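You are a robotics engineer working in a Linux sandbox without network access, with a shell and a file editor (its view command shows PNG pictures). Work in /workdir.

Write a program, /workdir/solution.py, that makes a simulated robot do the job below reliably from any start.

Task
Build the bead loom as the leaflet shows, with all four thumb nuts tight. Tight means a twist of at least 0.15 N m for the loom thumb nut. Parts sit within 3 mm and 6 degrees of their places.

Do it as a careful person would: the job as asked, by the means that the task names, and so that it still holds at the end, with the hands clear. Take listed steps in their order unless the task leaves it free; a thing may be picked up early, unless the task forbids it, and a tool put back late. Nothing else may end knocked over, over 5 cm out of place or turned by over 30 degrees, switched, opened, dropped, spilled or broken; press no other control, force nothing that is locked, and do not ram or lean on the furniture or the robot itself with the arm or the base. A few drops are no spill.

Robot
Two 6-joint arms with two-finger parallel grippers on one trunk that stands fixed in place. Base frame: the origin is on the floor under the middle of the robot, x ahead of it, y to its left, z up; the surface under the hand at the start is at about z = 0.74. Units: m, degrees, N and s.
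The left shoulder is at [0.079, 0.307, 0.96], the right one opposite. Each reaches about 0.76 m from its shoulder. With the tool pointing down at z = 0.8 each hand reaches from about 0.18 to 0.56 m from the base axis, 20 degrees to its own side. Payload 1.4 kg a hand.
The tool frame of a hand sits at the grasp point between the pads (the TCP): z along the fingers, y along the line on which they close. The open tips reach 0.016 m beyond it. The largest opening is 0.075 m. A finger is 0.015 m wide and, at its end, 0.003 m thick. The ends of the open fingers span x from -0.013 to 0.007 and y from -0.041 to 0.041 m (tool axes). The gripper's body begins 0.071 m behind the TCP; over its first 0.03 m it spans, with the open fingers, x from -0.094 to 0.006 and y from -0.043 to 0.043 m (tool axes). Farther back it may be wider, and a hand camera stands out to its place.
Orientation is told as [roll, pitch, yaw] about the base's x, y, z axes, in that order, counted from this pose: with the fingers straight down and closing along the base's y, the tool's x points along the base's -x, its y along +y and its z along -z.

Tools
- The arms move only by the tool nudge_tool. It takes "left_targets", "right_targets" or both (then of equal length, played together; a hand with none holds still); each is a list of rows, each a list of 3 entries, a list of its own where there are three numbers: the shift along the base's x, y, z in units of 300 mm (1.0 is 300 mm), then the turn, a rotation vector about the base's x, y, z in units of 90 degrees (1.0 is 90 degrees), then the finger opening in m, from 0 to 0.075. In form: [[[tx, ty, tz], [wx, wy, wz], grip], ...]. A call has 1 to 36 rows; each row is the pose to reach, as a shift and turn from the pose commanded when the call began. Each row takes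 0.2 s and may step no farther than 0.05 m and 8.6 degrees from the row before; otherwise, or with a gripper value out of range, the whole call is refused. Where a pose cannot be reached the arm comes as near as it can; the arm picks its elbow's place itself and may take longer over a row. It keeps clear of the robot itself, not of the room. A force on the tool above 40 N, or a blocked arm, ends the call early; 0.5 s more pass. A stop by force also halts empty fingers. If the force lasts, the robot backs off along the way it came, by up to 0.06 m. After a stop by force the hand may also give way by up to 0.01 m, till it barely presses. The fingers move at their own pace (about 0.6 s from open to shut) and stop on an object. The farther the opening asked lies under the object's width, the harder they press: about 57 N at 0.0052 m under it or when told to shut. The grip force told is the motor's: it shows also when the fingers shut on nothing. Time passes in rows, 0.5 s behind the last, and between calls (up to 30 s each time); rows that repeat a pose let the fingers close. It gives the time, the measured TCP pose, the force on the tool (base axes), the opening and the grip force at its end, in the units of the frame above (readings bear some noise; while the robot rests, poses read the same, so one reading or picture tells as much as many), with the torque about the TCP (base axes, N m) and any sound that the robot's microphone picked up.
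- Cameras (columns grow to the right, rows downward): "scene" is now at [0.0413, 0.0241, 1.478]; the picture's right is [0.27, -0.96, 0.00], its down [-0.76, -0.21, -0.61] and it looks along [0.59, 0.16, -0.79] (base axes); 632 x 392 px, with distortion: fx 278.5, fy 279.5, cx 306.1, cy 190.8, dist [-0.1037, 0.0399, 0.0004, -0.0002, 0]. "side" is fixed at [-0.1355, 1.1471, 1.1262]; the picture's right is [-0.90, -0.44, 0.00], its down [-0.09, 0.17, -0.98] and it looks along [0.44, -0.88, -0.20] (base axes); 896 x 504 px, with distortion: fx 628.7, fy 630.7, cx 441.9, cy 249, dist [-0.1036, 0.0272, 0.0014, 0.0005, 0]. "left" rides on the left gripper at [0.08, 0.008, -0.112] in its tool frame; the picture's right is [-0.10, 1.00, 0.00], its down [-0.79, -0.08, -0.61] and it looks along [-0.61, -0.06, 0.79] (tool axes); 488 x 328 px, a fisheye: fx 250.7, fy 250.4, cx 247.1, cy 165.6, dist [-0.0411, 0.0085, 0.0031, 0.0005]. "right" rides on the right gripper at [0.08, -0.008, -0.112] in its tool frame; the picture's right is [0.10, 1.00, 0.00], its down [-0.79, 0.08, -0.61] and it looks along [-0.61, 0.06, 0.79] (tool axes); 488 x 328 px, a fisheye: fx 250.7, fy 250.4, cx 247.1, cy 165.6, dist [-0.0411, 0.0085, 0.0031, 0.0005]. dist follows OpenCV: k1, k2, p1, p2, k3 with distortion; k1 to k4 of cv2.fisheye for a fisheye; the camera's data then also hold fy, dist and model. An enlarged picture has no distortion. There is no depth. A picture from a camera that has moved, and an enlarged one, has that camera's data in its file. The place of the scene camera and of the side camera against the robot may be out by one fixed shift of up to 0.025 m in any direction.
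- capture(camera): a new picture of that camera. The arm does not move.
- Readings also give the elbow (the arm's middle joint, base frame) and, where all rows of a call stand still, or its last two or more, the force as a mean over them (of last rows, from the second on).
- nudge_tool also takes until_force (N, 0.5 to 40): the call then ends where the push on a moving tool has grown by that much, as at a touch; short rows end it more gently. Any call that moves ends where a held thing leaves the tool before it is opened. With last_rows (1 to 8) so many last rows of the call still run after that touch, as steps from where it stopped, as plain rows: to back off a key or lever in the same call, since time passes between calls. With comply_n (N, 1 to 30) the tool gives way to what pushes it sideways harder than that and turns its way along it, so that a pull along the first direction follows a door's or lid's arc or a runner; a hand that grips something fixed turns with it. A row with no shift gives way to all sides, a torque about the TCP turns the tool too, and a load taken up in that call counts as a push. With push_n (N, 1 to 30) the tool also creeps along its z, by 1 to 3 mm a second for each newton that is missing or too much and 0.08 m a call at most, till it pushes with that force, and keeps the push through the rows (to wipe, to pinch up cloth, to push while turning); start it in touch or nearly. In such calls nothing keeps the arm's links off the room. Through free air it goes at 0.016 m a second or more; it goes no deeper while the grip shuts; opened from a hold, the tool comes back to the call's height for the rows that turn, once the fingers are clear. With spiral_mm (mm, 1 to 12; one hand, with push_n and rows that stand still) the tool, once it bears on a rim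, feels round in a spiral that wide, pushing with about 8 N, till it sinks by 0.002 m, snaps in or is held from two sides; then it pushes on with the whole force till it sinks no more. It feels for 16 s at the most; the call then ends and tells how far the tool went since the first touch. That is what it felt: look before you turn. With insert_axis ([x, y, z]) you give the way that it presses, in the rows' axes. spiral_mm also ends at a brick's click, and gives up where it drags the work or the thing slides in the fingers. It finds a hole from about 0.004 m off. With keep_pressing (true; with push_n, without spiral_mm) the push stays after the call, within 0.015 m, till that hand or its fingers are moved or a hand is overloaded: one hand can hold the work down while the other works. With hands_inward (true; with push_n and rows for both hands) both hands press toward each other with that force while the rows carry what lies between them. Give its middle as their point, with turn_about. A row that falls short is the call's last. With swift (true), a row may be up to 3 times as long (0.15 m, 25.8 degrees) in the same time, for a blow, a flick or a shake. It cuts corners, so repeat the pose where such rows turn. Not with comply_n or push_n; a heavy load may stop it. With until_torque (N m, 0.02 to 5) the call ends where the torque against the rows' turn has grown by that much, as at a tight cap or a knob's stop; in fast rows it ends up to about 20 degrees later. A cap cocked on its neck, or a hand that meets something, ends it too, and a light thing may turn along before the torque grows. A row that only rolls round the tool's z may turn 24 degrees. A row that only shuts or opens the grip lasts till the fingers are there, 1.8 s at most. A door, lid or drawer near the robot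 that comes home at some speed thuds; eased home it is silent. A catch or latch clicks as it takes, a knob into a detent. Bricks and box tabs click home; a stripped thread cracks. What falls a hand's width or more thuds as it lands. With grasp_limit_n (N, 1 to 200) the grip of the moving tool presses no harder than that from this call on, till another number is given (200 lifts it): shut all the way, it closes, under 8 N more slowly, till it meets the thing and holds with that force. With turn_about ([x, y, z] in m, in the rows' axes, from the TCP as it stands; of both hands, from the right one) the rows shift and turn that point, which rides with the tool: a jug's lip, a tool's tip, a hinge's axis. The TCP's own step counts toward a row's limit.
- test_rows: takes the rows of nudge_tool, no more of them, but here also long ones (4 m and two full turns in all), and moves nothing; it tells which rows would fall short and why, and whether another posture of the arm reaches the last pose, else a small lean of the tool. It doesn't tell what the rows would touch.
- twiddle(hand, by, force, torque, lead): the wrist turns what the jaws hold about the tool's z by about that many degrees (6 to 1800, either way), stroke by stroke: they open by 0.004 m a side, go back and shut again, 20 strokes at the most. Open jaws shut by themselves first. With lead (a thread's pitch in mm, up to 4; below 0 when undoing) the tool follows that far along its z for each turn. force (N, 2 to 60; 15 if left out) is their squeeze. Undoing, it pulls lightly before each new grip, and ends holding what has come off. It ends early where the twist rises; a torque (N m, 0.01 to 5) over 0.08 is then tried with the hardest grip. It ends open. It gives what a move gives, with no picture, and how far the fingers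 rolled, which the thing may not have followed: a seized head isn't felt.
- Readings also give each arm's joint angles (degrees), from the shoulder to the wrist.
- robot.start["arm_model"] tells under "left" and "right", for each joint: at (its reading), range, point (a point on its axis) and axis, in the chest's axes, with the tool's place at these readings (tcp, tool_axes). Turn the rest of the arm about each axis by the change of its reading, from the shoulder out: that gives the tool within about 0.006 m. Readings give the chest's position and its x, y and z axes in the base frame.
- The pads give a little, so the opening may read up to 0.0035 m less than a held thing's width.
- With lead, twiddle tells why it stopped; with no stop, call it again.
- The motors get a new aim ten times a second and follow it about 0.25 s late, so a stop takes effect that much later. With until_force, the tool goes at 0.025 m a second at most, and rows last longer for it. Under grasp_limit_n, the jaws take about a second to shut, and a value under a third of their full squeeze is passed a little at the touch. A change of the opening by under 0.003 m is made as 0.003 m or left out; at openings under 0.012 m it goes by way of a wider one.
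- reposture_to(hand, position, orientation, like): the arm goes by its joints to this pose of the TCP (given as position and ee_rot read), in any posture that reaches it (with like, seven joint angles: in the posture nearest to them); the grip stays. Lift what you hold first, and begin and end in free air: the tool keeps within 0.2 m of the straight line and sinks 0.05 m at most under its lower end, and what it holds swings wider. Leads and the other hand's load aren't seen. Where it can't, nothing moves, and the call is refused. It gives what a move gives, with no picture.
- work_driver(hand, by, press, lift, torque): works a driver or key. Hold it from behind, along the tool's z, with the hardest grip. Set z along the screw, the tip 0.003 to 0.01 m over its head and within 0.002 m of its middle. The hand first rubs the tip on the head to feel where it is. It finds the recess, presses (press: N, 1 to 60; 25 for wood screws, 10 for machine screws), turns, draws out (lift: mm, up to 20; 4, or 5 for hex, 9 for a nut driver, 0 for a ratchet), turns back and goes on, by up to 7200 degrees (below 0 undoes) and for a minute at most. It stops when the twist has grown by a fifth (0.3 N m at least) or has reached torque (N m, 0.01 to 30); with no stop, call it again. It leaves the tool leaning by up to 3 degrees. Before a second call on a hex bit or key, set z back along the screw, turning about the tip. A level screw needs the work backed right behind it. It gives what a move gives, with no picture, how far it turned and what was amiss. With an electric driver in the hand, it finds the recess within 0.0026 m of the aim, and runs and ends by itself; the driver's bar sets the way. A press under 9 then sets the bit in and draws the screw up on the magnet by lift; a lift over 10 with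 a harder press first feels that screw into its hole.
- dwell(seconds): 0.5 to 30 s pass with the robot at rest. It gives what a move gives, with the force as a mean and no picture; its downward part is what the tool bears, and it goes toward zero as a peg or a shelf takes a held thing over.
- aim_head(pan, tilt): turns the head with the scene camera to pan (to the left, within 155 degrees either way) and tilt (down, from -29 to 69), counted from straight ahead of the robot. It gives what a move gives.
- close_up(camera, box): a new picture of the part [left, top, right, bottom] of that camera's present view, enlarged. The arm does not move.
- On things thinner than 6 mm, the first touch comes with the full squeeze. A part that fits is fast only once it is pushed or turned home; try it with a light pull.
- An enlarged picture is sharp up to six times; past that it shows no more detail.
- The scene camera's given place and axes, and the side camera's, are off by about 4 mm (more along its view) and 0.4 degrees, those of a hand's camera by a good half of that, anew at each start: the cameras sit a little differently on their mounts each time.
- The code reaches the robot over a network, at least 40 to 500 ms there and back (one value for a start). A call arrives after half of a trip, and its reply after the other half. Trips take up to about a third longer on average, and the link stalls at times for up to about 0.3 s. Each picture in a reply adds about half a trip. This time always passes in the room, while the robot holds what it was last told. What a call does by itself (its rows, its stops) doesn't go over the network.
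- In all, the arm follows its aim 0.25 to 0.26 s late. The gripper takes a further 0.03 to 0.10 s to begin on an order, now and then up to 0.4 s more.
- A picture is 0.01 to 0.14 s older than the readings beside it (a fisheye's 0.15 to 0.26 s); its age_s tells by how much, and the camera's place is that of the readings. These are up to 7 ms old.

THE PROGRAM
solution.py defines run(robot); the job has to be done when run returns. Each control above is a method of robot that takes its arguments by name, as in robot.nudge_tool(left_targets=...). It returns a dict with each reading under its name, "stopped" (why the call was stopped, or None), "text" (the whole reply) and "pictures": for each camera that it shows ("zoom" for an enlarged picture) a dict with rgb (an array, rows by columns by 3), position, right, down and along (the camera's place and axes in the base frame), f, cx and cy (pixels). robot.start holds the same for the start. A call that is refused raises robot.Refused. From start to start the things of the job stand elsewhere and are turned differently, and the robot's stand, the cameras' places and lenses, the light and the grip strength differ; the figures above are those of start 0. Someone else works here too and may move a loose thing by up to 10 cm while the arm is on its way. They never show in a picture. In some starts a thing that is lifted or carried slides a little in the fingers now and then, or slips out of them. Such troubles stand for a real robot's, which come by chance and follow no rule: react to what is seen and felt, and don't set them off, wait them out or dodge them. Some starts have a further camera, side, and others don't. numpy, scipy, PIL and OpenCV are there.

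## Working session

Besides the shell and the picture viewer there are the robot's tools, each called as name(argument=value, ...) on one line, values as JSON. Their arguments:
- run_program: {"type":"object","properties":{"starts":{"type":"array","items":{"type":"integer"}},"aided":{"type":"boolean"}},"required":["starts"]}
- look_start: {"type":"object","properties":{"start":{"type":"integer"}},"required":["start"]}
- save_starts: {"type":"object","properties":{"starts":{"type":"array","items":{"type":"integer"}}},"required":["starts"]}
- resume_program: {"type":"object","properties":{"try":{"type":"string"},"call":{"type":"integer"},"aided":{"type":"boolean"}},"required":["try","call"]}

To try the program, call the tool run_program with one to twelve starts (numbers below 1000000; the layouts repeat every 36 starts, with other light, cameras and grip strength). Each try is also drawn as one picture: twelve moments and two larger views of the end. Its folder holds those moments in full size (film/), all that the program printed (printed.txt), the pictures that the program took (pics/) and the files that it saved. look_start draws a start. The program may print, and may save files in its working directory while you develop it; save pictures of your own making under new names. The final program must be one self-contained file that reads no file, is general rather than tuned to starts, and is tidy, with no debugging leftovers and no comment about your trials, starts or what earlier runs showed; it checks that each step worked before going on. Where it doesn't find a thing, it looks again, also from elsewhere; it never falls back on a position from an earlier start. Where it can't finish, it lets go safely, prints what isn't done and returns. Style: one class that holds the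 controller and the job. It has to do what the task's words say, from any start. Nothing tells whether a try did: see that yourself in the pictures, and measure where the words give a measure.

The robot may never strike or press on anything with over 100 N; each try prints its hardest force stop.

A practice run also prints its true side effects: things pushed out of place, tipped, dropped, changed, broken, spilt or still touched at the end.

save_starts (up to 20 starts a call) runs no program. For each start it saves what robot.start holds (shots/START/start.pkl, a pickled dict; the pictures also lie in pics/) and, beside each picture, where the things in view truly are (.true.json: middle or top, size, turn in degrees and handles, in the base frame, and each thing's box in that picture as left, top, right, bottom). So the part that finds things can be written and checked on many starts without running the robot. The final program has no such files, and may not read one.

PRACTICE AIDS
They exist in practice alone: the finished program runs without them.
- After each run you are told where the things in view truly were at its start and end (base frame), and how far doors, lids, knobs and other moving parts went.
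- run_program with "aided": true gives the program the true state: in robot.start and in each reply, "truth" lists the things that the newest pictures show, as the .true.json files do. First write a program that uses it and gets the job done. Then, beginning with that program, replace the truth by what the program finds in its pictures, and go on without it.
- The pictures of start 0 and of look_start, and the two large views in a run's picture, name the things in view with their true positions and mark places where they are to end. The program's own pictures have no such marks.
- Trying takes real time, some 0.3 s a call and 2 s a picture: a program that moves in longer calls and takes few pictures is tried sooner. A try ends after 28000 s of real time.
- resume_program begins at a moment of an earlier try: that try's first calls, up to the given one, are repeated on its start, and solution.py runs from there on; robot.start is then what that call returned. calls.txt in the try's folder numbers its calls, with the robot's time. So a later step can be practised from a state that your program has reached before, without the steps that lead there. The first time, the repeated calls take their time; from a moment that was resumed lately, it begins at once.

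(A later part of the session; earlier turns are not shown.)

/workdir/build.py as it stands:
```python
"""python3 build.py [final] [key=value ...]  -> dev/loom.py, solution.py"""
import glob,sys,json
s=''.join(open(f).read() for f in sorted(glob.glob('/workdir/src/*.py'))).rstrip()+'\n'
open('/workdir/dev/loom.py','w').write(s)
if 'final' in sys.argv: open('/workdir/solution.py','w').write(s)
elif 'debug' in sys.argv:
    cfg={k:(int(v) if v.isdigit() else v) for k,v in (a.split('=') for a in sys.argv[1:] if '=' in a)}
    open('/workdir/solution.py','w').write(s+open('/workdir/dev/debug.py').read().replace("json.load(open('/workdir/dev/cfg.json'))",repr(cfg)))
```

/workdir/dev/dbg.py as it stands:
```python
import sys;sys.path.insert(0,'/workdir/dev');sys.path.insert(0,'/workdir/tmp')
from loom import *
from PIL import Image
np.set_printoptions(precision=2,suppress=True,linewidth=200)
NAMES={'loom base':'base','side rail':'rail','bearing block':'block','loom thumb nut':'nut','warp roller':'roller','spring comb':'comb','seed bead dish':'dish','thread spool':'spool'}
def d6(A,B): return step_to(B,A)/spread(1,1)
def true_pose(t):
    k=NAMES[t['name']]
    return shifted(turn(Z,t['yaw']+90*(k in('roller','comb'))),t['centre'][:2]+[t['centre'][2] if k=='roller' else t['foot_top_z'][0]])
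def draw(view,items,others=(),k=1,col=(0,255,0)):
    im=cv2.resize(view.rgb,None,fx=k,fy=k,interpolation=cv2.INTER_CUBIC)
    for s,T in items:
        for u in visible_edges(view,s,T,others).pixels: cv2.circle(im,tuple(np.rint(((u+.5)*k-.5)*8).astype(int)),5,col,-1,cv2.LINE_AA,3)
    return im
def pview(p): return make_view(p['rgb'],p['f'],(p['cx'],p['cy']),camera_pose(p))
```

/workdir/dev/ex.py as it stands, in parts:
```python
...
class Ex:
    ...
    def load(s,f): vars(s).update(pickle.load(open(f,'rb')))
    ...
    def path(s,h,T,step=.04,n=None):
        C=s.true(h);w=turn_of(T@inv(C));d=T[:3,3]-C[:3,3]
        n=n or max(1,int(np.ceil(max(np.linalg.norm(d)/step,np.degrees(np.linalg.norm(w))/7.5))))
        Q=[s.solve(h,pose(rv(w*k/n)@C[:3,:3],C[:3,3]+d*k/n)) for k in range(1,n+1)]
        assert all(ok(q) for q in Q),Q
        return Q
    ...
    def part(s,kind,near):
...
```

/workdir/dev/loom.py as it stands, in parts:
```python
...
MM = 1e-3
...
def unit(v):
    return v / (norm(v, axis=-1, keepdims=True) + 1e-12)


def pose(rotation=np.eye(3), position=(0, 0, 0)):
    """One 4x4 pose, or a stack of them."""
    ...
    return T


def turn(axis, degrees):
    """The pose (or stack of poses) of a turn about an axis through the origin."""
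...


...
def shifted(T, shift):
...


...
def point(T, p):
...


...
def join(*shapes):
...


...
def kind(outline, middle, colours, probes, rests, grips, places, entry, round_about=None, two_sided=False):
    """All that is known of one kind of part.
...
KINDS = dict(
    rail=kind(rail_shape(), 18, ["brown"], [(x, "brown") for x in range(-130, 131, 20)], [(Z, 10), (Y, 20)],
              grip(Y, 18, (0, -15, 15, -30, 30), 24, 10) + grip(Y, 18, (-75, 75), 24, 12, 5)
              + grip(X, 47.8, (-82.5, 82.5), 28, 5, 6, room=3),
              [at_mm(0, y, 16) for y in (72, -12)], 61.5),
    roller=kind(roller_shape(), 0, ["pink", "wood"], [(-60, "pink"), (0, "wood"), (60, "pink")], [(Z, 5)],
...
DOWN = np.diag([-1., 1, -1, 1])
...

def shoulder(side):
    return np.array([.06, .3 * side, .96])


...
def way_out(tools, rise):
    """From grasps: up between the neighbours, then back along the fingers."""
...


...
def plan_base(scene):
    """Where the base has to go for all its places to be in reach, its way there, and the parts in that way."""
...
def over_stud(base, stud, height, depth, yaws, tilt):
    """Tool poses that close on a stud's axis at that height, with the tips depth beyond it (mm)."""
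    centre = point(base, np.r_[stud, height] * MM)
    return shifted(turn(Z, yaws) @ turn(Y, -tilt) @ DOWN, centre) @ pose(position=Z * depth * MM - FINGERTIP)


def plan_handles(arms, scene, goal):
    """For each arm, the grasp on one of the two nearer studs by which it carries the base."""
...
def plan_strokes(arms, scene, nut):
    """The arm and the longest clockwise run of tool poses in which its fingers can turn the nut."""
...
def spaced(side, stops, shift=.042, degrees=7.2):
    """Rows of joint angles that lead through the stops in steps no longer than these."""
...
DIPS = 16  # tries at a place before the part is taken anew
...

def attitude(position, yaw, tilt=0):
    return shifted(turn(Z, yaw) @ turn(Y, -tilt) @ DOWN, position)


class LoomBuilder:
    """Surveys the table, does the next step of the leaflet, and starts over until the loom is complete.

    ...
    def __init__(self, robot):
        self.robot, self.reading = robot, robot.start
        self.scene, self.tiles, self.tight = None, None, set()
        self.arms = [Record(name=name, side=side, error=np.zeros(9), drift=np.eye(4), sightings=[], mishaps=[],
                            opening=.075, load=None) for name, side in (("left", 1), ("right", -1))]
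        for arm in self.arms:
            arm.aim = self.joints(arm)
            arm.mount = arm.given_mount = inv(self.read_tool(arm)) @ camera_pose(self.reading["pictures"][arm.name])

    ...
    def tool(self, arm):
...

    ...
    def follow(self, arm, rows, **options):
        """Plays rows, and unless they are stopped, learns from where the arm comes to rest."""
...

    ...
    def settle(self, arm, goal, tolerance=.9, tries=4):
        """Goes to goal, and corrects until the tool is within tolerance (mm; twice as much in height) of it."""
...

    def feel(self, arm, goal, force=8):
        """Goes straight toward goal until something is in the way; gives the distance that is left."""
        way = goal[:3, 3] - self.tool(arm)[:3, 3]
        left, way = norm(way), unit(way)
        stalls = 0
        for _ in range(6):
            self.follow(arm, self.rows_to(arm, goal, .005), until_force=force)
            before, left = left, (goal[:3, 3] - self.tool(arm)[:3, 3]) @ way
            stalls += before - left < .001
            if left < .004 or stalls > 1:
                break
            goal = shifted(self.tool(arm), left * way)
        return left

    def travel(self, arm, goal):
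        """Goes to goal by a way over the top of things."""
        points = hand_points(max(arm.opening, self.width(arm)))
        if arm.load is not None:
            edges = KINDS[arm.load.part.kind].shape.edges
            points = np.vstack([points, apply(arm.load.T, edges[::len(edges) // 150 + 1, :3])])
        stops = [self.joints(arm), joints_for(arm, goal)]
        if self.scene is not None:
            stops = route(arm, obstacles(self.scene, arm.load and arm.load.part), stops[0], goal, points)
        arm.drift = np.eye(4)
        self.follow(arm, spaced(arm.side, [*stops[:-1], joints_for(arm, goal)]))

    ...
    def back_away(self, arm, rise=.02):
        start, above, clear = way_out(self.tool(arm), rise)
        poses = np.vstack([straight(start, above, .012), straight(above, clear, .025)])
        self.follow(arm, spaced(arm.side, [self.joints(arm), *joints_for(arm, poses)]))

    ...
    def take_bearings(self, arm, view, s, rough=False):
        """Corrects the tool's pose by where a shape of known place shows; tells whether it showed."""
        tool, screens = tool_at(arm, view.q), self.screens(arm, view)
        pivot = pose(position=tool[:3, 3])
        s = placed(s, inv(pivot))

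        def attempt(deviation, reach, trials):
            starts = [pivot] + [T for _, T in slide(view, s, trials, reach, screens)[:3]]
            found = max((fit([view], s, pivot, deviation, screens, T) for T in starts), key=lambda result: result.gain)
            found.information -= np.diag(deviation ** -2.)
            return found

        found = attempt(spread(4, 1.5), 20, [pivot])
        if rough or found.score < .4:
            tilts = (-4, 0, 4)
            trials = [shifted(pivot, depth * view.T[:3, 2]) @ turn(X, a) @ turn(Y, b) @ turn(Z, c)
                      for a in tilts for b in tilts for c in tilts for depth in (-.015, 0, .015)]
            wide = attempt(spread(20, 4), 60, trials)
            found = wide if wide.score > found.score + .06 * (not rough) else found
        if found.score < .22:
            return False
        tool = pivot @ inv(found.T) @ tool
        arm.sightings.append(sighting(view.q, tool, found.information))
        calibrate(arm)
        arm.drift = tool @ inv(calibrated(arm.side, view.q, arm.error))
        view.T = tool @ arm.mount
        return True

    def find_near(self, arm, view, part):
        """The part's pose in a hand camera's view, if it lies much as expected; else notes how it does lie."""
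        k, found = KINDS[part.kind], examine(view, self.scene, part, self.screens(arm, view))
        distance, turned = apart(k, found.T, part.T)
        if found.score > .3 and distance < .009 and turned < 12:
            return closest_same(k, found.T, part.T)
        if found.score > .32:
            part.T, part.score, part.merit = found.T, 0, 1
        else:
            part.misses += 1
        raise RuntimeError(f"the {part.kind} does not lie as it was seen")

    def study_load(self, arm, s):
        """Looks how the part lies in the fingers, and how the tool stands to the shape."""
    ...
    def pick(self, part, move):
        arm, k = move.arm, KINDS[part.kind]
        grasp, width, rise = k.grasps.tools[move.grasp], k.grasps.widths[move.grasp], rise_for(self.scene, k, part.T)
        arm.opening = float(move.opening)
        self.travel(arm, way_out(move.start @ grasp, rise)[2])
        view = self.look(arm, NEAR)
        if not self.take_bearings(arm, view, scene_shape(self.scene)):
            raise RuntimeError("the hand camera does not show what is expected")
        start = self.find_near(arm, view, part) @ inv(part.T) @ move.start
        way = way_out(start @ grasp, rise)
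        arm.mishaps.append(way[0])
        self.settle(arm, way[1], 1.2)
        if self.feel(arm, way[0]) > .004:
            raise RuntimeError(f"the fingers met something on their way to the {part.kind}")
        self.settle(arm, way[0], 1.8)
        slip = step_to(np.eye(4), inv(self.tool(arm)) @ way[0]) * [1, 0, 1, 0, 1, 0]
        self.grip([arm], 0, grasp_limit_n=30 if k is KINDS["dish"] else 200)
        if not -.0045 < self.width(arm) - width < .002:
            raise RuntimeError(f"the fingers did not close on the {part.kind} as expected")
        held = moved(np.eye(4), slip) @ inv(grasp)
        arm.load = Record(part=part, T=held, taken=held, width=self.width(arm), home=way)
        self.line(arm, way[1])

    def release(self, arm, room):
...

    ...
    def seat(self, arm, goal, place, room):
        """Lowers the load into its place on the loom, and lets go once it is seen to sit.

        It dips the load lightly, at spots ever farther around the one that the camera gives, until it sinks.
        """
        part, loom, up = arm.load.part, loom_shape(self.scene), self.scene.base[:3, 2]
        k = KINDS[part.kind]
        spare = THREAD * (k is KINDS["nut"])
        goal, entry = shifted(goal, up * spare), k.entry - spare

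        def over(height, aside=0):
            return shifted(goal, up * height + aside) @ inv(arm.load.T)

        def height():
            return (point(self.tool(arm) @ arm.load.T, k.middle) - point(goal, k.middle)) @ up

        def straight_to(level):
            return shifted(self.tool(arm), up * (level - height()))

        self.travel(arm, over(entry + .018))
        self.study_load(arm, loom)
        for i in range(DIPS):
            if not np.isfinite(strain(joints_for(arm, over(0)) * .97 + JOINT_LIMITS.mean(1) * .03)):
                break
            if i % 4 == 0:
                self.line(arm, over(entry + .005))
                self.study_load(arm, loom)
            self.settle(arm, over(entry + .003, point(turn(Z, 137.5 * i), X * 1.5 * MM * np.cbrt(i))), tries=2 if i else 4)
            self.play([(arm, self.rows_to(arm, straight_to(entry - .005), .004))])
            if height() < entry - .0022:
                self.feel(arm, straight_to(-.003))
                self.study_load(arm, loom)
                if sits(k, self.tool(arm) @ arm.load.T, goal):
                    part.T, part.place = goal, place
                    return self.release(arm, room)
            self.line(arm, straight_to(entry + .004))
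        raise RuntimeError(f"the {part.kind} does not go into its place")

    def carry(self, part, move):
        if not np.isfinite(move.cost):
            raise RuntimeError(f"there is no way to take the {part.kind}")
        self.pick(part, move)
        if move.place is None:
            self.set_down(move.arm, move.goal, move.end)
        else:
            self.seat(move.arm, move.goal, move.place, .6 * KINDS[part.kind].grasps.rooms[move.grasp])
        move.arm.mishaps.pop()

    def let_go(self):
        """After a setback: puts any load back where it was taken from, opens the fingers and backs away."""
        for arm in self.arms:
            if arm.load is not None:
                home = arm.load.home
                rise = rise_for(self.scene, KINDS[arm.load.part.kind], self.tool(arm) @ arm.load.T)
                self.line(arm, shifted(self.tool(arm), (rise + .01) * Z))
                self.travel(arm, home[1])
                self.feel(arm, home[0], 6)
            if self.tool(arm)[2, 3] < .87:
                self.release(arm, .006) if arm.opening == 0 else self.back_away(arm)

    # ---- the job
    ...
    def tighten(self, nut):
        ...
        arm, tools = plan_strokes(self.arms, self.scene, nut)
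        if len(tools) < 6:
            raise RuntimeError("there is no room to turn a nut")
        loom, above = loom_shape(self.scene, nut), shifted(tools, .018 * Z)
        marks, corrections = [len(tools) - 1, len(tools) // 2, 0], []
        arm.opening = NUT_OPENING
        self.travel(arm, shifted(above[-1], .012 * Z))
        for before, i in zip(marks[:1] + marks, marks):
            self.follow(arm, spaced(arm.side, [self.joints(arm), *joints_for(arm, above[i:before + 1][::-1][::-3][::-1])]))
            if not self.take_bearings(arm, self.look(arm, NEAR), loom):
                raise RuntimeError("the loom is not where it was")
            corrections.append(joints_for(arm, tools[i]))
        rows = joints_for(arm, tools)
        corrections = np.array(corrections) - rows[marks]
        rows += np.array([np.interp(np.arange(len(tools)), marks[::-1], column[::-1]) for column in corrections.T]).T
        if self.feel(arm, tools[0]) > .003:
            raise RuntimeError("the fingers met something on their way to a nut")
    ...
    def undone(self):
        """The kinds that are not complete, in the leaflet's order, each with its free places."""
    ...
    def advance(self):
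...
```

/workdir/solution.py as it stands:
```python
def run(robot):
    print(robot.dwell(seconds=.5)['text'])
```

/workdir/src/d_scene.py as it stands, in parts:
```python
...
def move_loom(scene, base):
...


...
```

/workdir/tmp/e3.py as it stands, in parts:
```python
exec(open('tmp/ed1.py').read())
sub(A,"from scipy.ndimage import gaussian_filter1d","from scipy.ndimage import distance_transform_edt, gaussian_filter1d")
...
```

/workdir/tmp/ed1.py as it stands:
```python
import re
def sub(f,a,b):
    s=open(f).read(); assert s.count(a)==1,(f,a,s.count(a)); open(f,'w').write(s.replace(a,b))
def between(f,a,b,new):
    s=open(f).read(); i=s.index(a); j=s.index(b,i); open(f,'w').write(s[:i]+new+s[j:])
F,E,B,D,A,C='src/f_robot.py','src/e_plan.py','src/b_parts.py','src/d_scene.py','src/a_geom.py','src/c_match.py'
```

```bash
cd /workdir; export OMP_NUM_THREADS=1 OPENBLAS_NUM_THREADS=1; cat > tmp/e.py <<'E'
exec(open('tmp/ed1.py').read())
sub(F,'''                            opening=.075, load=None) for''','''                            opening=.075, load=None, close_in=False) for''')
sub(F,'''        stalls = 0
        for _ in range(6):''','''        arm.close_in, stalls = True, 0
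        for _ in range(6):''')
sub(F,'''        arm.drift = np.eye(4)
        self.follow(arm, spaced(arm.side, [*stops''','''        arm.drift, arm.close_in = np.eye(4), False
        self.follow(arm, spaced(arm.side, [*stops''')
sub(F,'''        start, above, clear = way_out(self.tool(arm), rise)
''','''        arm.close_in = False
        start, above, clear = way_out(self.tool(arm), rise)
''')
sub(F,'''            if self.tool(arm)[2, 3] < .87:
                self.release(arm, .006) if arm.opening == 0 else self.back_away(arm)
''','''            if arm.close_in and arm.opening == 0:
                self.release(arm, .006)
            elif arm.close_in:
                self.back_away(arm)
''')
sub(F,'''        arm.mishaps.append(way[0])
''','')
sub(F,'''        self.pick(part, move)
        if move.place''','''        grasps = KINDS[part.kind].grasps
        move.arm.mishaps.append(move.start @ grasps.tools[move.grasp])
        self.pick(part, move)
        if move.place''')
sub(F,'.6 * KINDS[part.kind].grasps.rooms[move.grasp])','.6 * grasps.rooms[move.grasp])')
sub(F,'''            part.T, part.score, part.merit = found.T, 0, 1
''','''            part.T, part.score, part.merit = found.T, 0, 1
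            arm.mishaps.pop()
''')
sub(F,'''            if found.score < .22:
                raise RuntimeError(f"the {load''','''            if found.score < (.32 if k is KINDS["nut"] else .22):
                raise RuntimeError(f"the {load''')
sub(F,'''        It dips the load lightly, at spots ever farther around the one that the camera gives, until it sinks.
''','''        It dips the load lightly, at spots ever farther around the one that the camera gives, until it sinks.
        A load that bears too early is farther along the line of sight than it seems, and the spots shift for that.
''')
sub(F,'''        self.study_load(arm, loom)
        for i in range(DIPS):''','''        self.study_load(arm, loom)
        sight = point(goal, k.middle) - (over(0) @ arm.mount)[:3, 3]
        slant, centre = sight / (sight @ up) - up, 0
        for i in range(DIPS):''')
sub(F,'''            self.settle(arm, over(entry + .003, point(turn(Z, 137.5 * i), X * 1.5 * MM * np.cbrt(i))), tries=2 if i else 4)
''','''            spot = centre + point(turn(Z, 137.5 * i), X * 1.5 * MM * np.cbrt(i))
            self.settle(arm, over(entry + .003, spot), tries=2 if i else 4)
''')
sub(F,'''                    return self.release(arm, room)
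''','''                    return self.release(arm, room)
            else:
                centre = unit(slant) * min(.7 * norm(slant) * (height() - entry + .002), .003)
''')
sub(F,'above[i:before + 1][::-1][::-3][::-1])','above[np.r_[before:i:-3, i]])')
sub(F,'''def attitude(position, yaw, tilt=0):
    return shifted(turn(Z, yaw) @ turn(Y, -tilt) @ DOWN, position)


''','')
sub(E,'''def shoulder(side):''','''def attitude(position, yaw, tilt=0):
    """The tool there, pointing down or tilted away from its wrist."""
    return shifted(turn(Z, yaw) @ turn(Y, -tilt) @ DOWN, position)


def shoulder(side):''')
sub(E,'''    return shifted(turn(Z, yaws) @ turn(Y, -tilt) @ DOWN, centre) @ pose(''','''    return attitude(centre, yaws, tilt) @ pose(''')
E
python3 tmp/e.py; python3 build.py; python3 - <<'E'
import numpy as np
a=np.arange(37)
for i,b in((36,36),(18,36),(0,18)): print(a[i:b+1][::-1][::-3][::-1],a[np.r_[b:i:-3,i]])
sight=np.array([.08,0,-.12]);up=np.array([0,0,1.]);print(sight/(sight@up)-up)
E
cat tmp/det.sh tmp/pl.sh; python3 -m pyflakes dev/loom.py 2>&1 | head; time bash tmp/det.sh | tail -30
```

```text
[36] [36]
[36 33 30 27 24 21 18] [36 33 30 27 24 21 18]
[18 15 12  9  6  3  0] [18 15 12  9  6  3  0]
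[-0.66666667 -0.          0.        ]
cd /workdir;export OMP_NUM_THREADS=1 OPENBLAS_NUM_THREADS=1;python3 tmp/s4.py 0 1 2 3 4 5 6 7 > tmp/o1.txt & python3 tmp/s4.py 8 9 13 15 16 17 18 19 > tmp/o2.txt; wait; cat tmp/o1.txt tmp/o2.txt
cd /workdir;export OMP_NUM_THREADS=1 OPENBLAS_NUM_THREADS=1;python3 tmp/p1.py 0 1 2 3 4 5 6 7 > tmp/o1.txt 2>&1 & python3 tmp/p1.py 8 9 13 15 16 17 18 19 > tmp/o2.txt 2>&1; wait; cat tmp/o1.txt tmp/o2.txt
python3.13: No module named pyflakesTraceback (most recent call last):
  File "/workdir/tmp/s4.py", line 21, in <module>
    print(n,ok,len(S.parts),sum(still_there(v,S,p) for p in S.parts),f'{t1-t0:.0f}+{time.time()-t1:.0f}s','; '.join(out),flush=True)
                            ~~~^^^^^^^^^^^^^^^^^^^^^^^^^^^^^^^^^^^^^
  File "/workdir/tmp/s4.py", line 21, in <genexpr>
    print(n,ok,len(S.parts),sum(still_there(v,S,p) for p in S.parts),f'{t1-t0:.0f}+{time.time()-t1:.0f}s','; '.join(out),flush=True)
                                ~~~~~~~~~~~^^^^^^^
TypeError: still_there() missing 1 required positional argument: 'clarity'
Traceback (most recent call last):
  File "/workdir/tmp/s4.py", line 21, in <module>
    print(n,ok,len(S.parts),sum(still_there(v,S,p) for p in S.parts),f'{t1-t0:.0f}+{time.time()-t1:.0f}s','; '.join(out),flush=True)
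                            ~~~^^^^^^^^^^^^^^^^^^^^^^^^^^^^^^^^^^^^^
  File "/workdir/tmp/s4.py", line 21, in <genexpr>
    print(n,ok,len(S.parts),sum(still_there(v,S,p) for p in S.parts),f'{t1-t0:.0f}+{time.time()-t1:.0f}s','; '.join(out),flush=True)
                                ~~~~~~~~~~~^^^^^^^
TypeError: still_there() missing 1 required positional argument: 'clarity'

real	0m13.809s
user	0m24.660s
sys	0m1.763s
```

```bash
cd /workdir; sed -i 's/still_there(v,S,p)/still_there(v,S,p,.5)/' tmp/s4.py; time bash tmp/det.sh | tail -30; time bash tmp/pl.sh | cut -c1-260
```

```text
0 0.5979930594345463 16 16 4+7s 
1 0.6005189717062346 16 16 4+7s 
2 0.6211453133468647 16 16 5+9s 
3 0.584604911406252 16 16 4+8s roller [-8. -3.  4.] tilt 3/9 s0.56 m0.93
4 0.5903735745185422 16 16 4+10s 
5 0.5821137689318562 16 16 4+8s 
6 0.5625753706219045 16 16 3+9s comb [ 2.  2. -0.] tilt 2/2 s0.39 m0.75
7 0.5893646826609528 16 16 4+8s nut [1. 0. 1.] tilt 8/0 s0.60 m0.92
8 0.6064167438329446 16 16 3+8s 
9 0.589817044253072 16 16 4+9s 
13 0.5801314230927525 16 16 4+9s 
15 0.5851980484998637 16 16 4+9s 
16 0.6078425664304367 16 16 4+7s roller [ 3. -2. -6.] tilt 2/9 s0.56 m0.91
17 0.601613656313402 16 16 4+7s 
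18 0.5773123924708985 16 15 4+11s nut [-1.  0. -0.] tilt 1/0 s0.60 m0.71
19 0.5964947738161611 16 16 4+8s 
0.3 0.76 0 0 x=0.20 23 7 the arm would meet the robot's body [ 96. 278. 881.] [  0.   9. 156.  15.  -0.   0.]
0.3 0.76 0 30 x=0.31 12 18 the arm would meet the robot's body [159. 278. 812.] [  0.  10. 160. -20.  -0.   0.]
0.3 0.76 0 50 x=0.31 12 18 joint 3 at its end (1 is at the shou [144. 255. 889.] [  0.  26. 177. -73.  -0.   0.]
0.3 0.76 -60 30 x=0.26 17 13 the arm would meet the robot's body [118. 284. 920.] [-16.   4. 174. -28.   8. -46.]
0.3 0.8 0 0 x=0.21 22 8 the arm would meet the robot's body [106. 278. 921.] [  0.   0. 150.  29.  -0.   0.]
0.3 0.8 0 30 x=0.31 12 18 the arm would meet the robot's body [159. 278. 852.] [  0.  -3. 157.  -4.  -0.   0.]
0.3 0.8 0 50 x=0.32 11 19 the arm would meet the robot's body [154. 255. 929.] [  0.  -1. 174. -43.  -0.   0.]
0.3 0.8 -60 30 x=0.24 19 11 the arm would meet the robot's body [ 98. 284. 960.] [-18. -25. 174.   2.   9. -44.]
0.3 0.84 0 0 x=0.22 21 9 the arm would meet the robot's body [116. 278. 961.] [  0.  -5. 143.  42.  -0.   0.]
0.3 0.84 0 30 x=0.24 19 11 the arm would meet the robot's body [ 89. 278. 892.] [  0. -35. 164.  21.  -0.   0.]
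0.3 0.84 0 50 x=0.32 11 19 the arm would meet the robot's body [154. 255. 969.] [  0. -21. 170. -19.  -0.   0.]
0.3 0.84 -60 30 x=0.23 20 10 the arm would meet the robot's body [  88.  284. 1000.] [-20. -42. 168.  25.  10. -43.]
0.3 0.88 0 0 x=0.21 22 8 the arm would meet the robot's body [ 106.  278. 1001.] [  0. -13. 139.  54.  -0.   0.]
0.3 0.88 0 30 x=0.27 16 14 the arm would meet the robot's body [119. 278. 932.] [  0. -30. 152.  28.  -0.   0.]
0.3 0.88 0 50 x=0.26 17 13 the arm would meet the robot's body [  94.  255. 1009.] [  0. -59. 169.  20.  -0.   0.]
0.3 0.88 -60 30 x=0.19 24 6 the arm would meet the robot's body [  48.  284. 1040.] [-30. -60. 162.  52.  14. -33.]
0.3 0.92 0 0 x=0.19 24 6 the arm would meet the robot's body [  86.  278. 1041.] [  0. -21. 135.  66.  -0.   0.]
0.3 0.92 0 30 x=0.27 16 14 the arm would meet the robot's body [119. 278. 972.] [  0. -33. 144.  39.  -0.   0.]
0.3 0.92 0 50 x=0.28 15 15 the arm would meet the robot's body [ 114.  255. 1049.] [  0. -52. 159.  23.  -0.   0.]
0.3 0.92 -60 30 x=0.20 23 7 the arm would meet the robot's body [  58.  284. 1080.] [-27. -56. 152.  57.  13. -37.]
0.15 0.76 0 0 x=0.16 27 3 the arm would meet the robot's body [ 56. 128. 881.] [-46.  13. 150.  17.  -0.  46.]
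0.15 0.76 0 30 x=0.31 12 18 the arm would meet the robot's body [159. 128. 812.] [-36.  17. 147.  -9.  17.  32.]
0.15 0.76 0 50 x=0.29 14 16 the arm would meet the robot's body [124. 105. 889.] [-49.  20. 164. -42.  35.  36.]
0.15 0.76 -60 30 x=0.26 17 13 the arm would meet the robot's body [118. 134. 920.] [-54.  17. 151.  -7.  24. -10.]
0.15 0.8 0 0 x=0.16 27 3 the arm would meet the robot's body [ 56. 128. 921.] [-46.   3. 147.  30.  -0.  46.]
0.15 0.8 0 30 x=0.31 12 18 the arm would meet the robot's body [159. 128. 852.] [-36.   8. 144.   3.  17.  32.]
0.15 0.8 0 50 x=0.32 11 19 the arm would meet the robot's body [154. 105. 929.] [-43.   8. 159. -28.  31.  31.]
0.15 0.8 -60 30 x=0.24 19 11 the arm would meet the robot's body [ 98. 134. 960.] [-58.   5. 150.   8.  25.  -5.]
0.15 0.84 0 0 x=0.16 27 3 the arm would meet the robot's body [ 56. 128. 961.] [-46.  -4. 143.  42.  -0.  46.]
0.15 0.84 0 30 x=0.17 26 4 the arm would meet the robot's body [ 19. 128. 892.] [-67. -20. 155.  32.  27.  63.]
0.15 0.84 0 50 x=0.32 11 19 the arm would meet the robot's body [154. 105. 969.] [-43.  -4. 156. -13.  31.  31.]
0.15 0.84 -60 30 x=0.23 20 10 the arm would meet the robot's body [  88.  134. 1000.] [-61.  -5. 147.  22.  26.  -3.]
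0.15 0.88 0 0 ['every row is in reach']
0.15 0.88 0 30 ['every row is in reach']
0.15 0.88 0 50 ['every row is in reach']
0.15 0.88 -60 30 x=0.19 24 6 the arm would meet the robot's body [  48.  134. 1040.] [-71. -14. 143.  40.  28.   8.]
0.15 0.92 0 0 ['every row is in reach']
0.15 0.92 0 30 ['every row is in reach']
0.15 0.92 0 50 ['every row is in reach']
0.15 0.92 -60 30 ['every row is in reach']
-0.1 0.76 0 0 x=0.42 1 8 the arm can't take that pose from th [ 316. -122.  881.] [-45.  86.  14.  80.  -0.  45.]
-0.1 0.76 0 30 x=0.31 12 18 the arm would meet the robot's body [ 159. -122.  812.] [-63.  49.  88.  29.  26.  59.]
-0.1 0.76 0 50 x=0.29 14 16 the arm would meet the robot's body [ 124. -145.  889.] [-72.  46. 101.  13.  47.  63.]
-0.1 0.76 -60 30 x=0.39 4 26 the arm would meet the other arm [ 248. -116.  920.] [-59.  64.  62.  38.  25.  -5.]
-0.1 0.8 0 0 x=0.42 1 22 the arm can't take that pose from th [ 316. -122.  921.] [-45.  82.  14.  85.  -0.  45.]
-0.1 0.8 0 30 x=0.42 1 29 the arm would meet the other arm [ 269. -122.  852.] [-52.  57.  62.  41.  23.  48.]
-0.1 0.8 0 50 x=0.39 4 23 the arm would meet the other arm [ 224. -145.  929.] [-60.  47.  90.  13.  42.  48.]
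-0.1 0.8 -60 30 x=0.42 1 29 the arm would meet the other arm [ 278. -116.  960.] [-56.  65.  50.  47.  24.  -8.]
-0.1 0.84 0 0 x=0.42 1 28 joint 4 at its end (1 is at the shou [ 316. -122.  961.] [-45.  78.  14.  89.  -0.  45.]
-0.1 0.84 0 30 x=0.42 1 29 the arm would meet the other arm [ 269. -122.  892.] [-52.  54.  58.  48.  23.  48.]
-0.1 0.84 0 50 x=0.42 1 29 the arm would meet the other arm [ 254. -145.  969.] [-57.  45.  83.  19.  40.  45.]
-0.1 0.84 -60 30 x=0.42 1 29 the arm would meet the other arm [ 278. -116. 1000.] [-56.  63.  45.  55.  24.  -8.]
-0.1 0.88 0 0 x=0.42 1 29 joint 4 at its end (1 is at the shou [ 316. -122. 1001.] [-45.  74.  14.  93.  -0.  45.]
-0.1 0.88 0 30 x=0.36 7 23 the arm would meet the other arm [ 209. -122.  932.] [-57.  44.  68.  51.  25.  54.]
-0.1 0.88 0 50 x=0.42 1 29 the arm would meet the other arm [ 254. -145. 1009.] [-57.  42.  79.  26.  40.  45.]
-0.1 0.88 -60 30 x=0.42 1 29 the arm would meet the other arm [ 278. -116. 1040.] [-56.  63.  35.  64.  24.  -8.]
-0.1 0.92 0 0 x=0.42 1 13 joint 4 at its end (1 is at the shou [ 316. -122. 1041.] [-45.  70.  14.  96.  -0.  45.]
-0.1 0.92 0 30 ['every row is in reach']
-0.1 0.92 0 50 ['every row is in reach']
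-0.1 0.92 -60 30 x=0.42 1 29 the arm would meet the other arm [ 278. -116. 1080.] [-56.  69.  14.  79.  24.  -8.]
0.3 0.76 0 0 x=0.20 23 7 the arm would meet the robot's body [ 96. 278. 881.] [  0.   9. 156.  15.  -0.   0.]
0.3 0.76 0 30 x=0.31 12 18 the arm would meet the robot's body [159. 278. 812.] [  0.  10. 160. -20.  -0.   0.]
0.3 0.76 0 50 x=0.31 12 18 joint 3 at its end (1 is at the shou [144. 255. 889.] [  0.  26. 177. -73.  -0.   0.]
0.3 0.76 -60 30 x=0.26 17 13 the arm would meet the robot's body [118. 284. 920.] [-16.   4. 174. -28.   8. -46.]
0.3 0.8 0 0 x=0.21 22 8 the arm would meet the robot's body [106. 278. 921.] [  0.   0. 150.  29.  -0.   0.]
0.3 0.8 0 30 x=0.31 12 18 the arm would meet the robot's body [159. 278. 852.] [  0.  -3. 157.  -4.  -0.   0.]
0.3 0.8 0 50 x=0.32 11 19 the arm would meet the robot's body [154. 255. 929.] [  0.  -1. 174. -43.  -0.   0.]
0.3 0.8 -60 30 x=0.24 19 11 the arm would meet the robot's body [ 98. 284. 960.] [-18. -25. 174.   2.   9. -44.]
0.3 0.84 0 0 x=0.22 21 9 the arm would meet the robot's body [116. 278. 961.] [  0.  -5. 143.  42.  -0.   0.]
0.3 0.84 0 30 x=0.24 19 11 the arm would meet the robot's body [ 89. 278. 892.] [  0. -35. 164.  21.  -0.   0.]
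0.3 0.84 0 50 x=0.32 11 19 the arm would meet the robot's body [154. 255. 969.] [  0. -21. 170. -19.  -0.   0.]
0.3 0.84 -60 30 x=0.23 20 10 the arm would meet the robot's body [  88.  284. 1000.] [-20. -42. 168.  25.  10. -43.]
0.3 0.88 0 0 x=0.21 22 8 the arm would meet the robot's body [ 106.  278. 1001.] [  0. -13. 139.  54.  -0.   0.]
0.3 0.88 0 30 x=0.27 16 14 the arm would meet the robot's body [119. 278. 932.] [  0. -30. 152.  28.  -0.   0.]
0.3 0.88 0 50 x=0.26 17 13 the arm would meet the robot's body [  94.  255. 1009.] [  0. -59. 169.  20.  -0.   0.]
0.3 0.88 -60 30 x=0.19 24 6 the arm would meet the robot's body [  48.  284. 1040.] [-30. -60. 162.  52.  14. -33.]
0.3 0.92 0 0 x=0.19 24 6 the arm would meet the robot's body [  86.  278. 1041.] [  0. -21. 135.  66.  -0.   0.]
0.3 0.92 0 30 x=0.27 16 14 the arm would meet the robot's body [119. 278. 972.] [  0. -33. 144.  39.  -0.   0.]
0.3 0.92 0 50 x=0.28 15 15 the arm would meet the robot's body [ 114.  255. 1049.] [  0. -52. 159.  23.  -0.   0.]
0.3 0.92 -60 30 x=0.20 23 7 the arm would meet the robot's body [  58.  284. 1080.] [-27. -56. 152.  57.  13. -37.]
0.15 0.76 0 0 x=0.16 27 3 the arm would meet the robot's body [ 56. 128. 881.] [-46.  13. 150.  17.  -0.  46.]
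0.15 0.76 0 30 x=0.31 12 18 the arm would meet the robot's body [159. 128. 812.] [-36.  17. 147.  -9.  17.  32.]
0.15 0.76 0 50 x=0.29 14 16 the arm would meet the robot's body [124. 105. 889.] [-49.  20. 164. -42.  35.  36.]
0.15 0.76 -60 30 x=0.26 17 13 the arm would meet the robot's body [118. 134. 920.] [-54.  17. 151.  -7.  24. -10.]
0.15 0.8 0 0 x=0.16 27 3 the arm would meet the robot's body [ 56. 128. 921.] [-46.   3. 147.  30.  -0.  46.]
0.15 0.8 0 30 x=0.31 12 18 the arm would meet the robot's body [159. 128. 852.] [-36.   8. 144.   3.  17.  32.]
0.15 0.8 0 50 x=0.32 11 19 the arm would meet the robot's body [154. 105. 929.] [-43.   8. 159. -28.  31.  31.]
0.15 0.8 -60 30 x=0.24 19 11 the arm would meet the robot's body [ 98. 134. 960.] [-58.   5. 150.   8.  25.  -5.]
0.15 0.84 0 0 x=0.16 27 3 the arm would meet the robot's body [ 56. 128. 961.] [-46.  -4. 143.  42.  -0.  46.]
0.15 0.84 0 30 x=0.17 26 4 the arm would meet the robot's body [ 19. 128. 892.] [-67. -20. 155.  32.  27.  63.]
0.15 0.84 0 50 x=0.32 11 19 the arm would meet the robot's body [154. 105. 969.] [-43.  -4. 156. -13.  31.  31.]
0.15 0.84 -60 30 x=0.23 20 10 the arm would meet the robot's body [  88.  134. 1000.] [-61.  -5. 147.  22.  26.  -3.]
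0.15 0.88 0 0 ['every row is in reach']
0.15 0.88 0 30 ['every row is in reach']
0.15 0.88 0 50 ['every row is in reach']
0.15 0.88 -60 30 x=0.19 24 6 the arm would meet the robot's body [  48.  134. 1040.] [-71. -14. 143.  40.  28.   8.]
0.15 0.92 0 0 ['every row is in reach']
0.15 0.92 0 30 ['every row is in reach']
0.15 0.92 0 50 ['every row is in reach']
0.15 0.92 -60 30 ['every row is in reach']
-0.1 0.76 0 0 x=0.42 1 8 the arm can't take that pose from th [ 316. -122.  881.] [-45.  86.  14.  80.  -0.  45.]
-0.1 0.76 0 30 x=0.31 12 18 the arm would meet the robot's body [ 159. -122.  812.] [-63.  49.  88.  29.  26.  59.]
-0.1 0.76 0 50 x=0.29 14 16 the arm would meet the robot's body [ 124. -145.  889.] [-72.  46. 101.  13.  47.  63.]
-0.1 0.76 -60 30 x=0.39 4 26 the arm would meet the other arm [ 248. -116.  920.] [-59.  64.  62.  38.  25.  -5.]
-0.1 0.8 0 0 x=0.42 1 22 the arm can't take that pose from th [ 316. -122.  921.] [-45.  82.  14.  85.  -0.  45.]
-0.1 0.8 0 30 x=0.42 1 29 the arm would meet the other arm [ 269. -122.  852.] [-52.  57.  62.  41.  23.  48.]
-0.1 0.8 0 50 x=0.39 4 23 the arm would meet the other arm [ 224. -145.  929.] [-60.  47.  90.  13.  42.  48.]
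-0.1 0.8 -60 30 x=0.42 1 29 the arm would meet the other arm [ 278. -116.  960.] [-56.  65.  50.  47.  24.  -8.]
-0.1 0.84 0 0 x=0.42 1 28 joint 4 at its end (1 is at the shou [ 316. -122.  961.] [-45.  78.  14.  89.  -0.  45.]
-0.1 0.84 0 30 x=0.42 1 29 the arm would meet the other arm [ 269. -122.  892.] [-52.  54.  58.  48.  23.  48.]
-0.1 0.84 0 50 x=0.42 1 29 the arm would meet the other arm [ 254. -145.  969.] [-57.  45.  83.  19.  40.  45.]
-0.1 0.84 -60 30 x=0.42 1 29 the arm would meet the other arm [ 278. -116. 1000.] [-56.  63.  45.  55.  24.  -8.]
-0.1 0.88 0 0 x=0.42 1 29 joint 4 at its end (1 is at the shou [ 316. -122. 1001.] [-45.  74.  14.  93.  -0.  45.]
-0.1 0.88 0 30 x=0.36 7 23 the arm would meet the other arm [ 209. -122.  932.] [-57.  44.  68.  51.  25.  54.]
-0.1 0.88 0 50 x=0.42 1 29 the arm would meet the other arm [ 254. -145. 1009.] [-57.  42.  79.  26.  40.  45.]
-0.1 0.88 -60 30 x=0.42 1 29 the arm would meet the other arm [ 278. -116. 1040.] [-56.  63.  35.  64.  24.  -8.]
-0.1 0.92 0 0 x=0.42 1 13 joint 4 at its end (1 is at the shou [ 316. -122. 1041.] [-45.  70.  14.  96.  -0.  45.]
-0.1 0.92 0 30 ['every row is in reach']
-0.1 0.92 0 50 ['every row is in reach']
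-0.1 0.92 -60 30 x=0.42 1 29 the arm would meet the other arm [ 278. -116. 1080.] [-56.  69.  14.  79.  24.  -8.]
real	1m41.924s
user	3m15.533s
sys	0m5.049s

real	0m3.518s
user	0m5.935s
sys	0m0.761s
```

```bash
cd /workdir; cat tmp/s4.py; cat > tmp/plan_all.py <<'E'
"""offline run of the planner through a whole job"""
import sys;sys.path.insert(0,'dev')
from dbg import *
import pickle,time
class Fake(LoomBuilder):
    def __init__(s,S):
        s.scene=S;s.tight=set();s.out=[]
        s.arms=[Record(name=n,side=d,error=np.zeros(9),drift=np.eye(4),mishaps=[]) for n,d in(('left',1),('right',-1))]
    def search(s,name): raise RuntimeError('search '+name)
    def carry(s,part,move):
        if not np.isfinite(move.cost): raise RuntimeError('no way '+part.kind)
        s.out.append(f"{part.kind[:3]}{'~' if move.place is None else move.place}{move.arm.name[0].upper()}"+(f'({move.cost:.0f})' if move.cost>3 else ''))
        part.T=move.end if move.place is None else move.goal;part.place=move.place
    def bring_base(s):
        shift=plan_base(s.scene)
        if shift.in_way: return super().bring_base()
        if any(h is None for h in plan_handles(s.arms,s.scene,shift.goal)): raise RuntimeError('no handle')
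        move_loom(s.scene,shift.goal);s.out.append('BASE')
    def tighten(s,nut):
        arm,tools=plan_strokes(s.arms,s.scene,nut);s.out.append(f'T{len(tools)}');s.tight.add(nut.place)
for n in sys.argv[1:]:
    S=pickle.load(open(f'tmp/scene{n}.pkl','rb'));f=Fake(S);t=time.time()
    try:
        for _ in range(50):
            if not f.undone(): break
            f.advance()
    except RuntimeError as e: f.out.append(f'!!{e}')
    print(n,f'{time.time()-t:.0f}s',' '.join(o for o in f.out if '(' in o or '~' in o or '!' in o or o[0] in 'TB'),flush=True)
E
sed -i 's/p1.py/plan_all.py/g' tmp/pl.sh; time bash tmp/pl.sh | cut -c1-260 | head -40
```

```text
import sys;sys.path.insert(0,'dev')
from dbg import *;from data import *
import time,pickle
for n in map(int,sys.argv[1:]) if sys.argv[1:] else ALL:
    sc,tiles,tr,r=survey(n);t0=time.time()
    mid=find_board(overhead_view(tiles,camera_pose(tiles[0]),(.5,.02))).T[:2,3]
    S=first_scene(tiles,mid);v=overhead_view(tiles,S.head,mid);ok=follow_loom(v,S);t1=time.time();add_new_parts(v,S)
    T=true_pose([t for t in tr if t['name']=='loom base'][0]);W=T@inv(S.base)
    W=shifted(turn(Z,np.degrees(np.arctan2(W[1,0],W[0,0]))),[0,0,0]);W[:2,3]=T[:2,3]-point(W,S.base[:3,3])[:2]
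    out=[]
    for t in tr:
        name=NAMES[t['name']]
        if name=='base': continue
        k=KINDS[name];c=(k.shape.edges[:,:3].max(0)+k.shape.edges[:,:3].min(0))/2
        ps=[p for p in S.parts if p.kind==name]
        if not ps: out.append(name+' MISSING');continue
        p=min(ps,key=lambda p:norm(point(W@p.T,c)-t['centre']));e=(point(W@p.T,c)-t['centre'])*1000
        tilt=angle(p.T[:3,2],Z)
        if name in('block','spool'): tilt=min(tilt,180-tilt);t['tilt']=min(t['tilt'],180-t['tilt'])
        if norm(e)>4.5 or (abs(tilt-t['tilt'])>7 and name!='roller') or p.merit<.76: out.append(f"{name} {e.round(0)} tilt {tilt:.0f}/{t['tilt']} s{p.score:.2f} m{p.merit:.2f}")
    print(n,ok,len(S.parts),sum(still_there(v,S,p,.5) for p in S.parts),f'{t1-t0:.0f}+{time.time()-t1:.0f}s','; '.join(out),flush=True)
    S.board=W@S.board;S.base=W@S.base;S.leaflet=None if S.leaflet is None else W@S.leaflet
    for p in S.parts: p.T=W@p.T
    pickle.dump(S,open(f'tmp/scene{n}.pkl','wb'))
0 27s spo~R BASE T37 T37 T37 T37
1 23s dis~L BASE T38 T37 T37 T38
2 34s spo~R BASE com~L(11) com~L(5) T37 T37 T37 T37
3 27s spo~R BASE rol1R(4) T38 T38 T38 nut~L(5) T38
4 20s BASE T38 T38 T38 T38
5 42s dis~L spo~R BASE rol0R(3) rol~L(5) blo1R(4) T38 T38 T38 nut~L(11) nut~L(6) T38
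6 32s spo~R nut~L dis~L BASE blo2L(3) blo3R(5) T35 T35 T38 T38
7 26s spo~R dis~L BASE T37 T37 T37 T37
8 65s spo~R dis~L nut~L BASE blo0L(7) blo~R(6) blo~L(11) blo~L(5) T35 T35 T38 T38
9 37s spo~R dis~L BASE blo~L(6) T35 T35 T38 T38
13 32s nut~L spo~R BASE T37 T37 T37 T37
15 27s spo~R BASE rol0L(6) T35 T35 T38 T38
16 24s spo~R BASE blo~R(6) T38 T36 T38 T38
17 24s spo~R BASE rol1R(10) T38 T38 T38 T38
18 27s dis~L spo~R BASE blo1L(3) T37 T37 T37 T37
19 23s spo~R BASE blo2L(5) blo~R(7) T37 T37 T37 nut2L(3) T37
real	4m21.086s
user	7m46.893s
sys	0m21.843s
```

```bash
cd /workdir; python3 build.py debug; rm -rf tmp/src_c8a; cp -r src tmp/src_c8a
```

```text
(no output)
```

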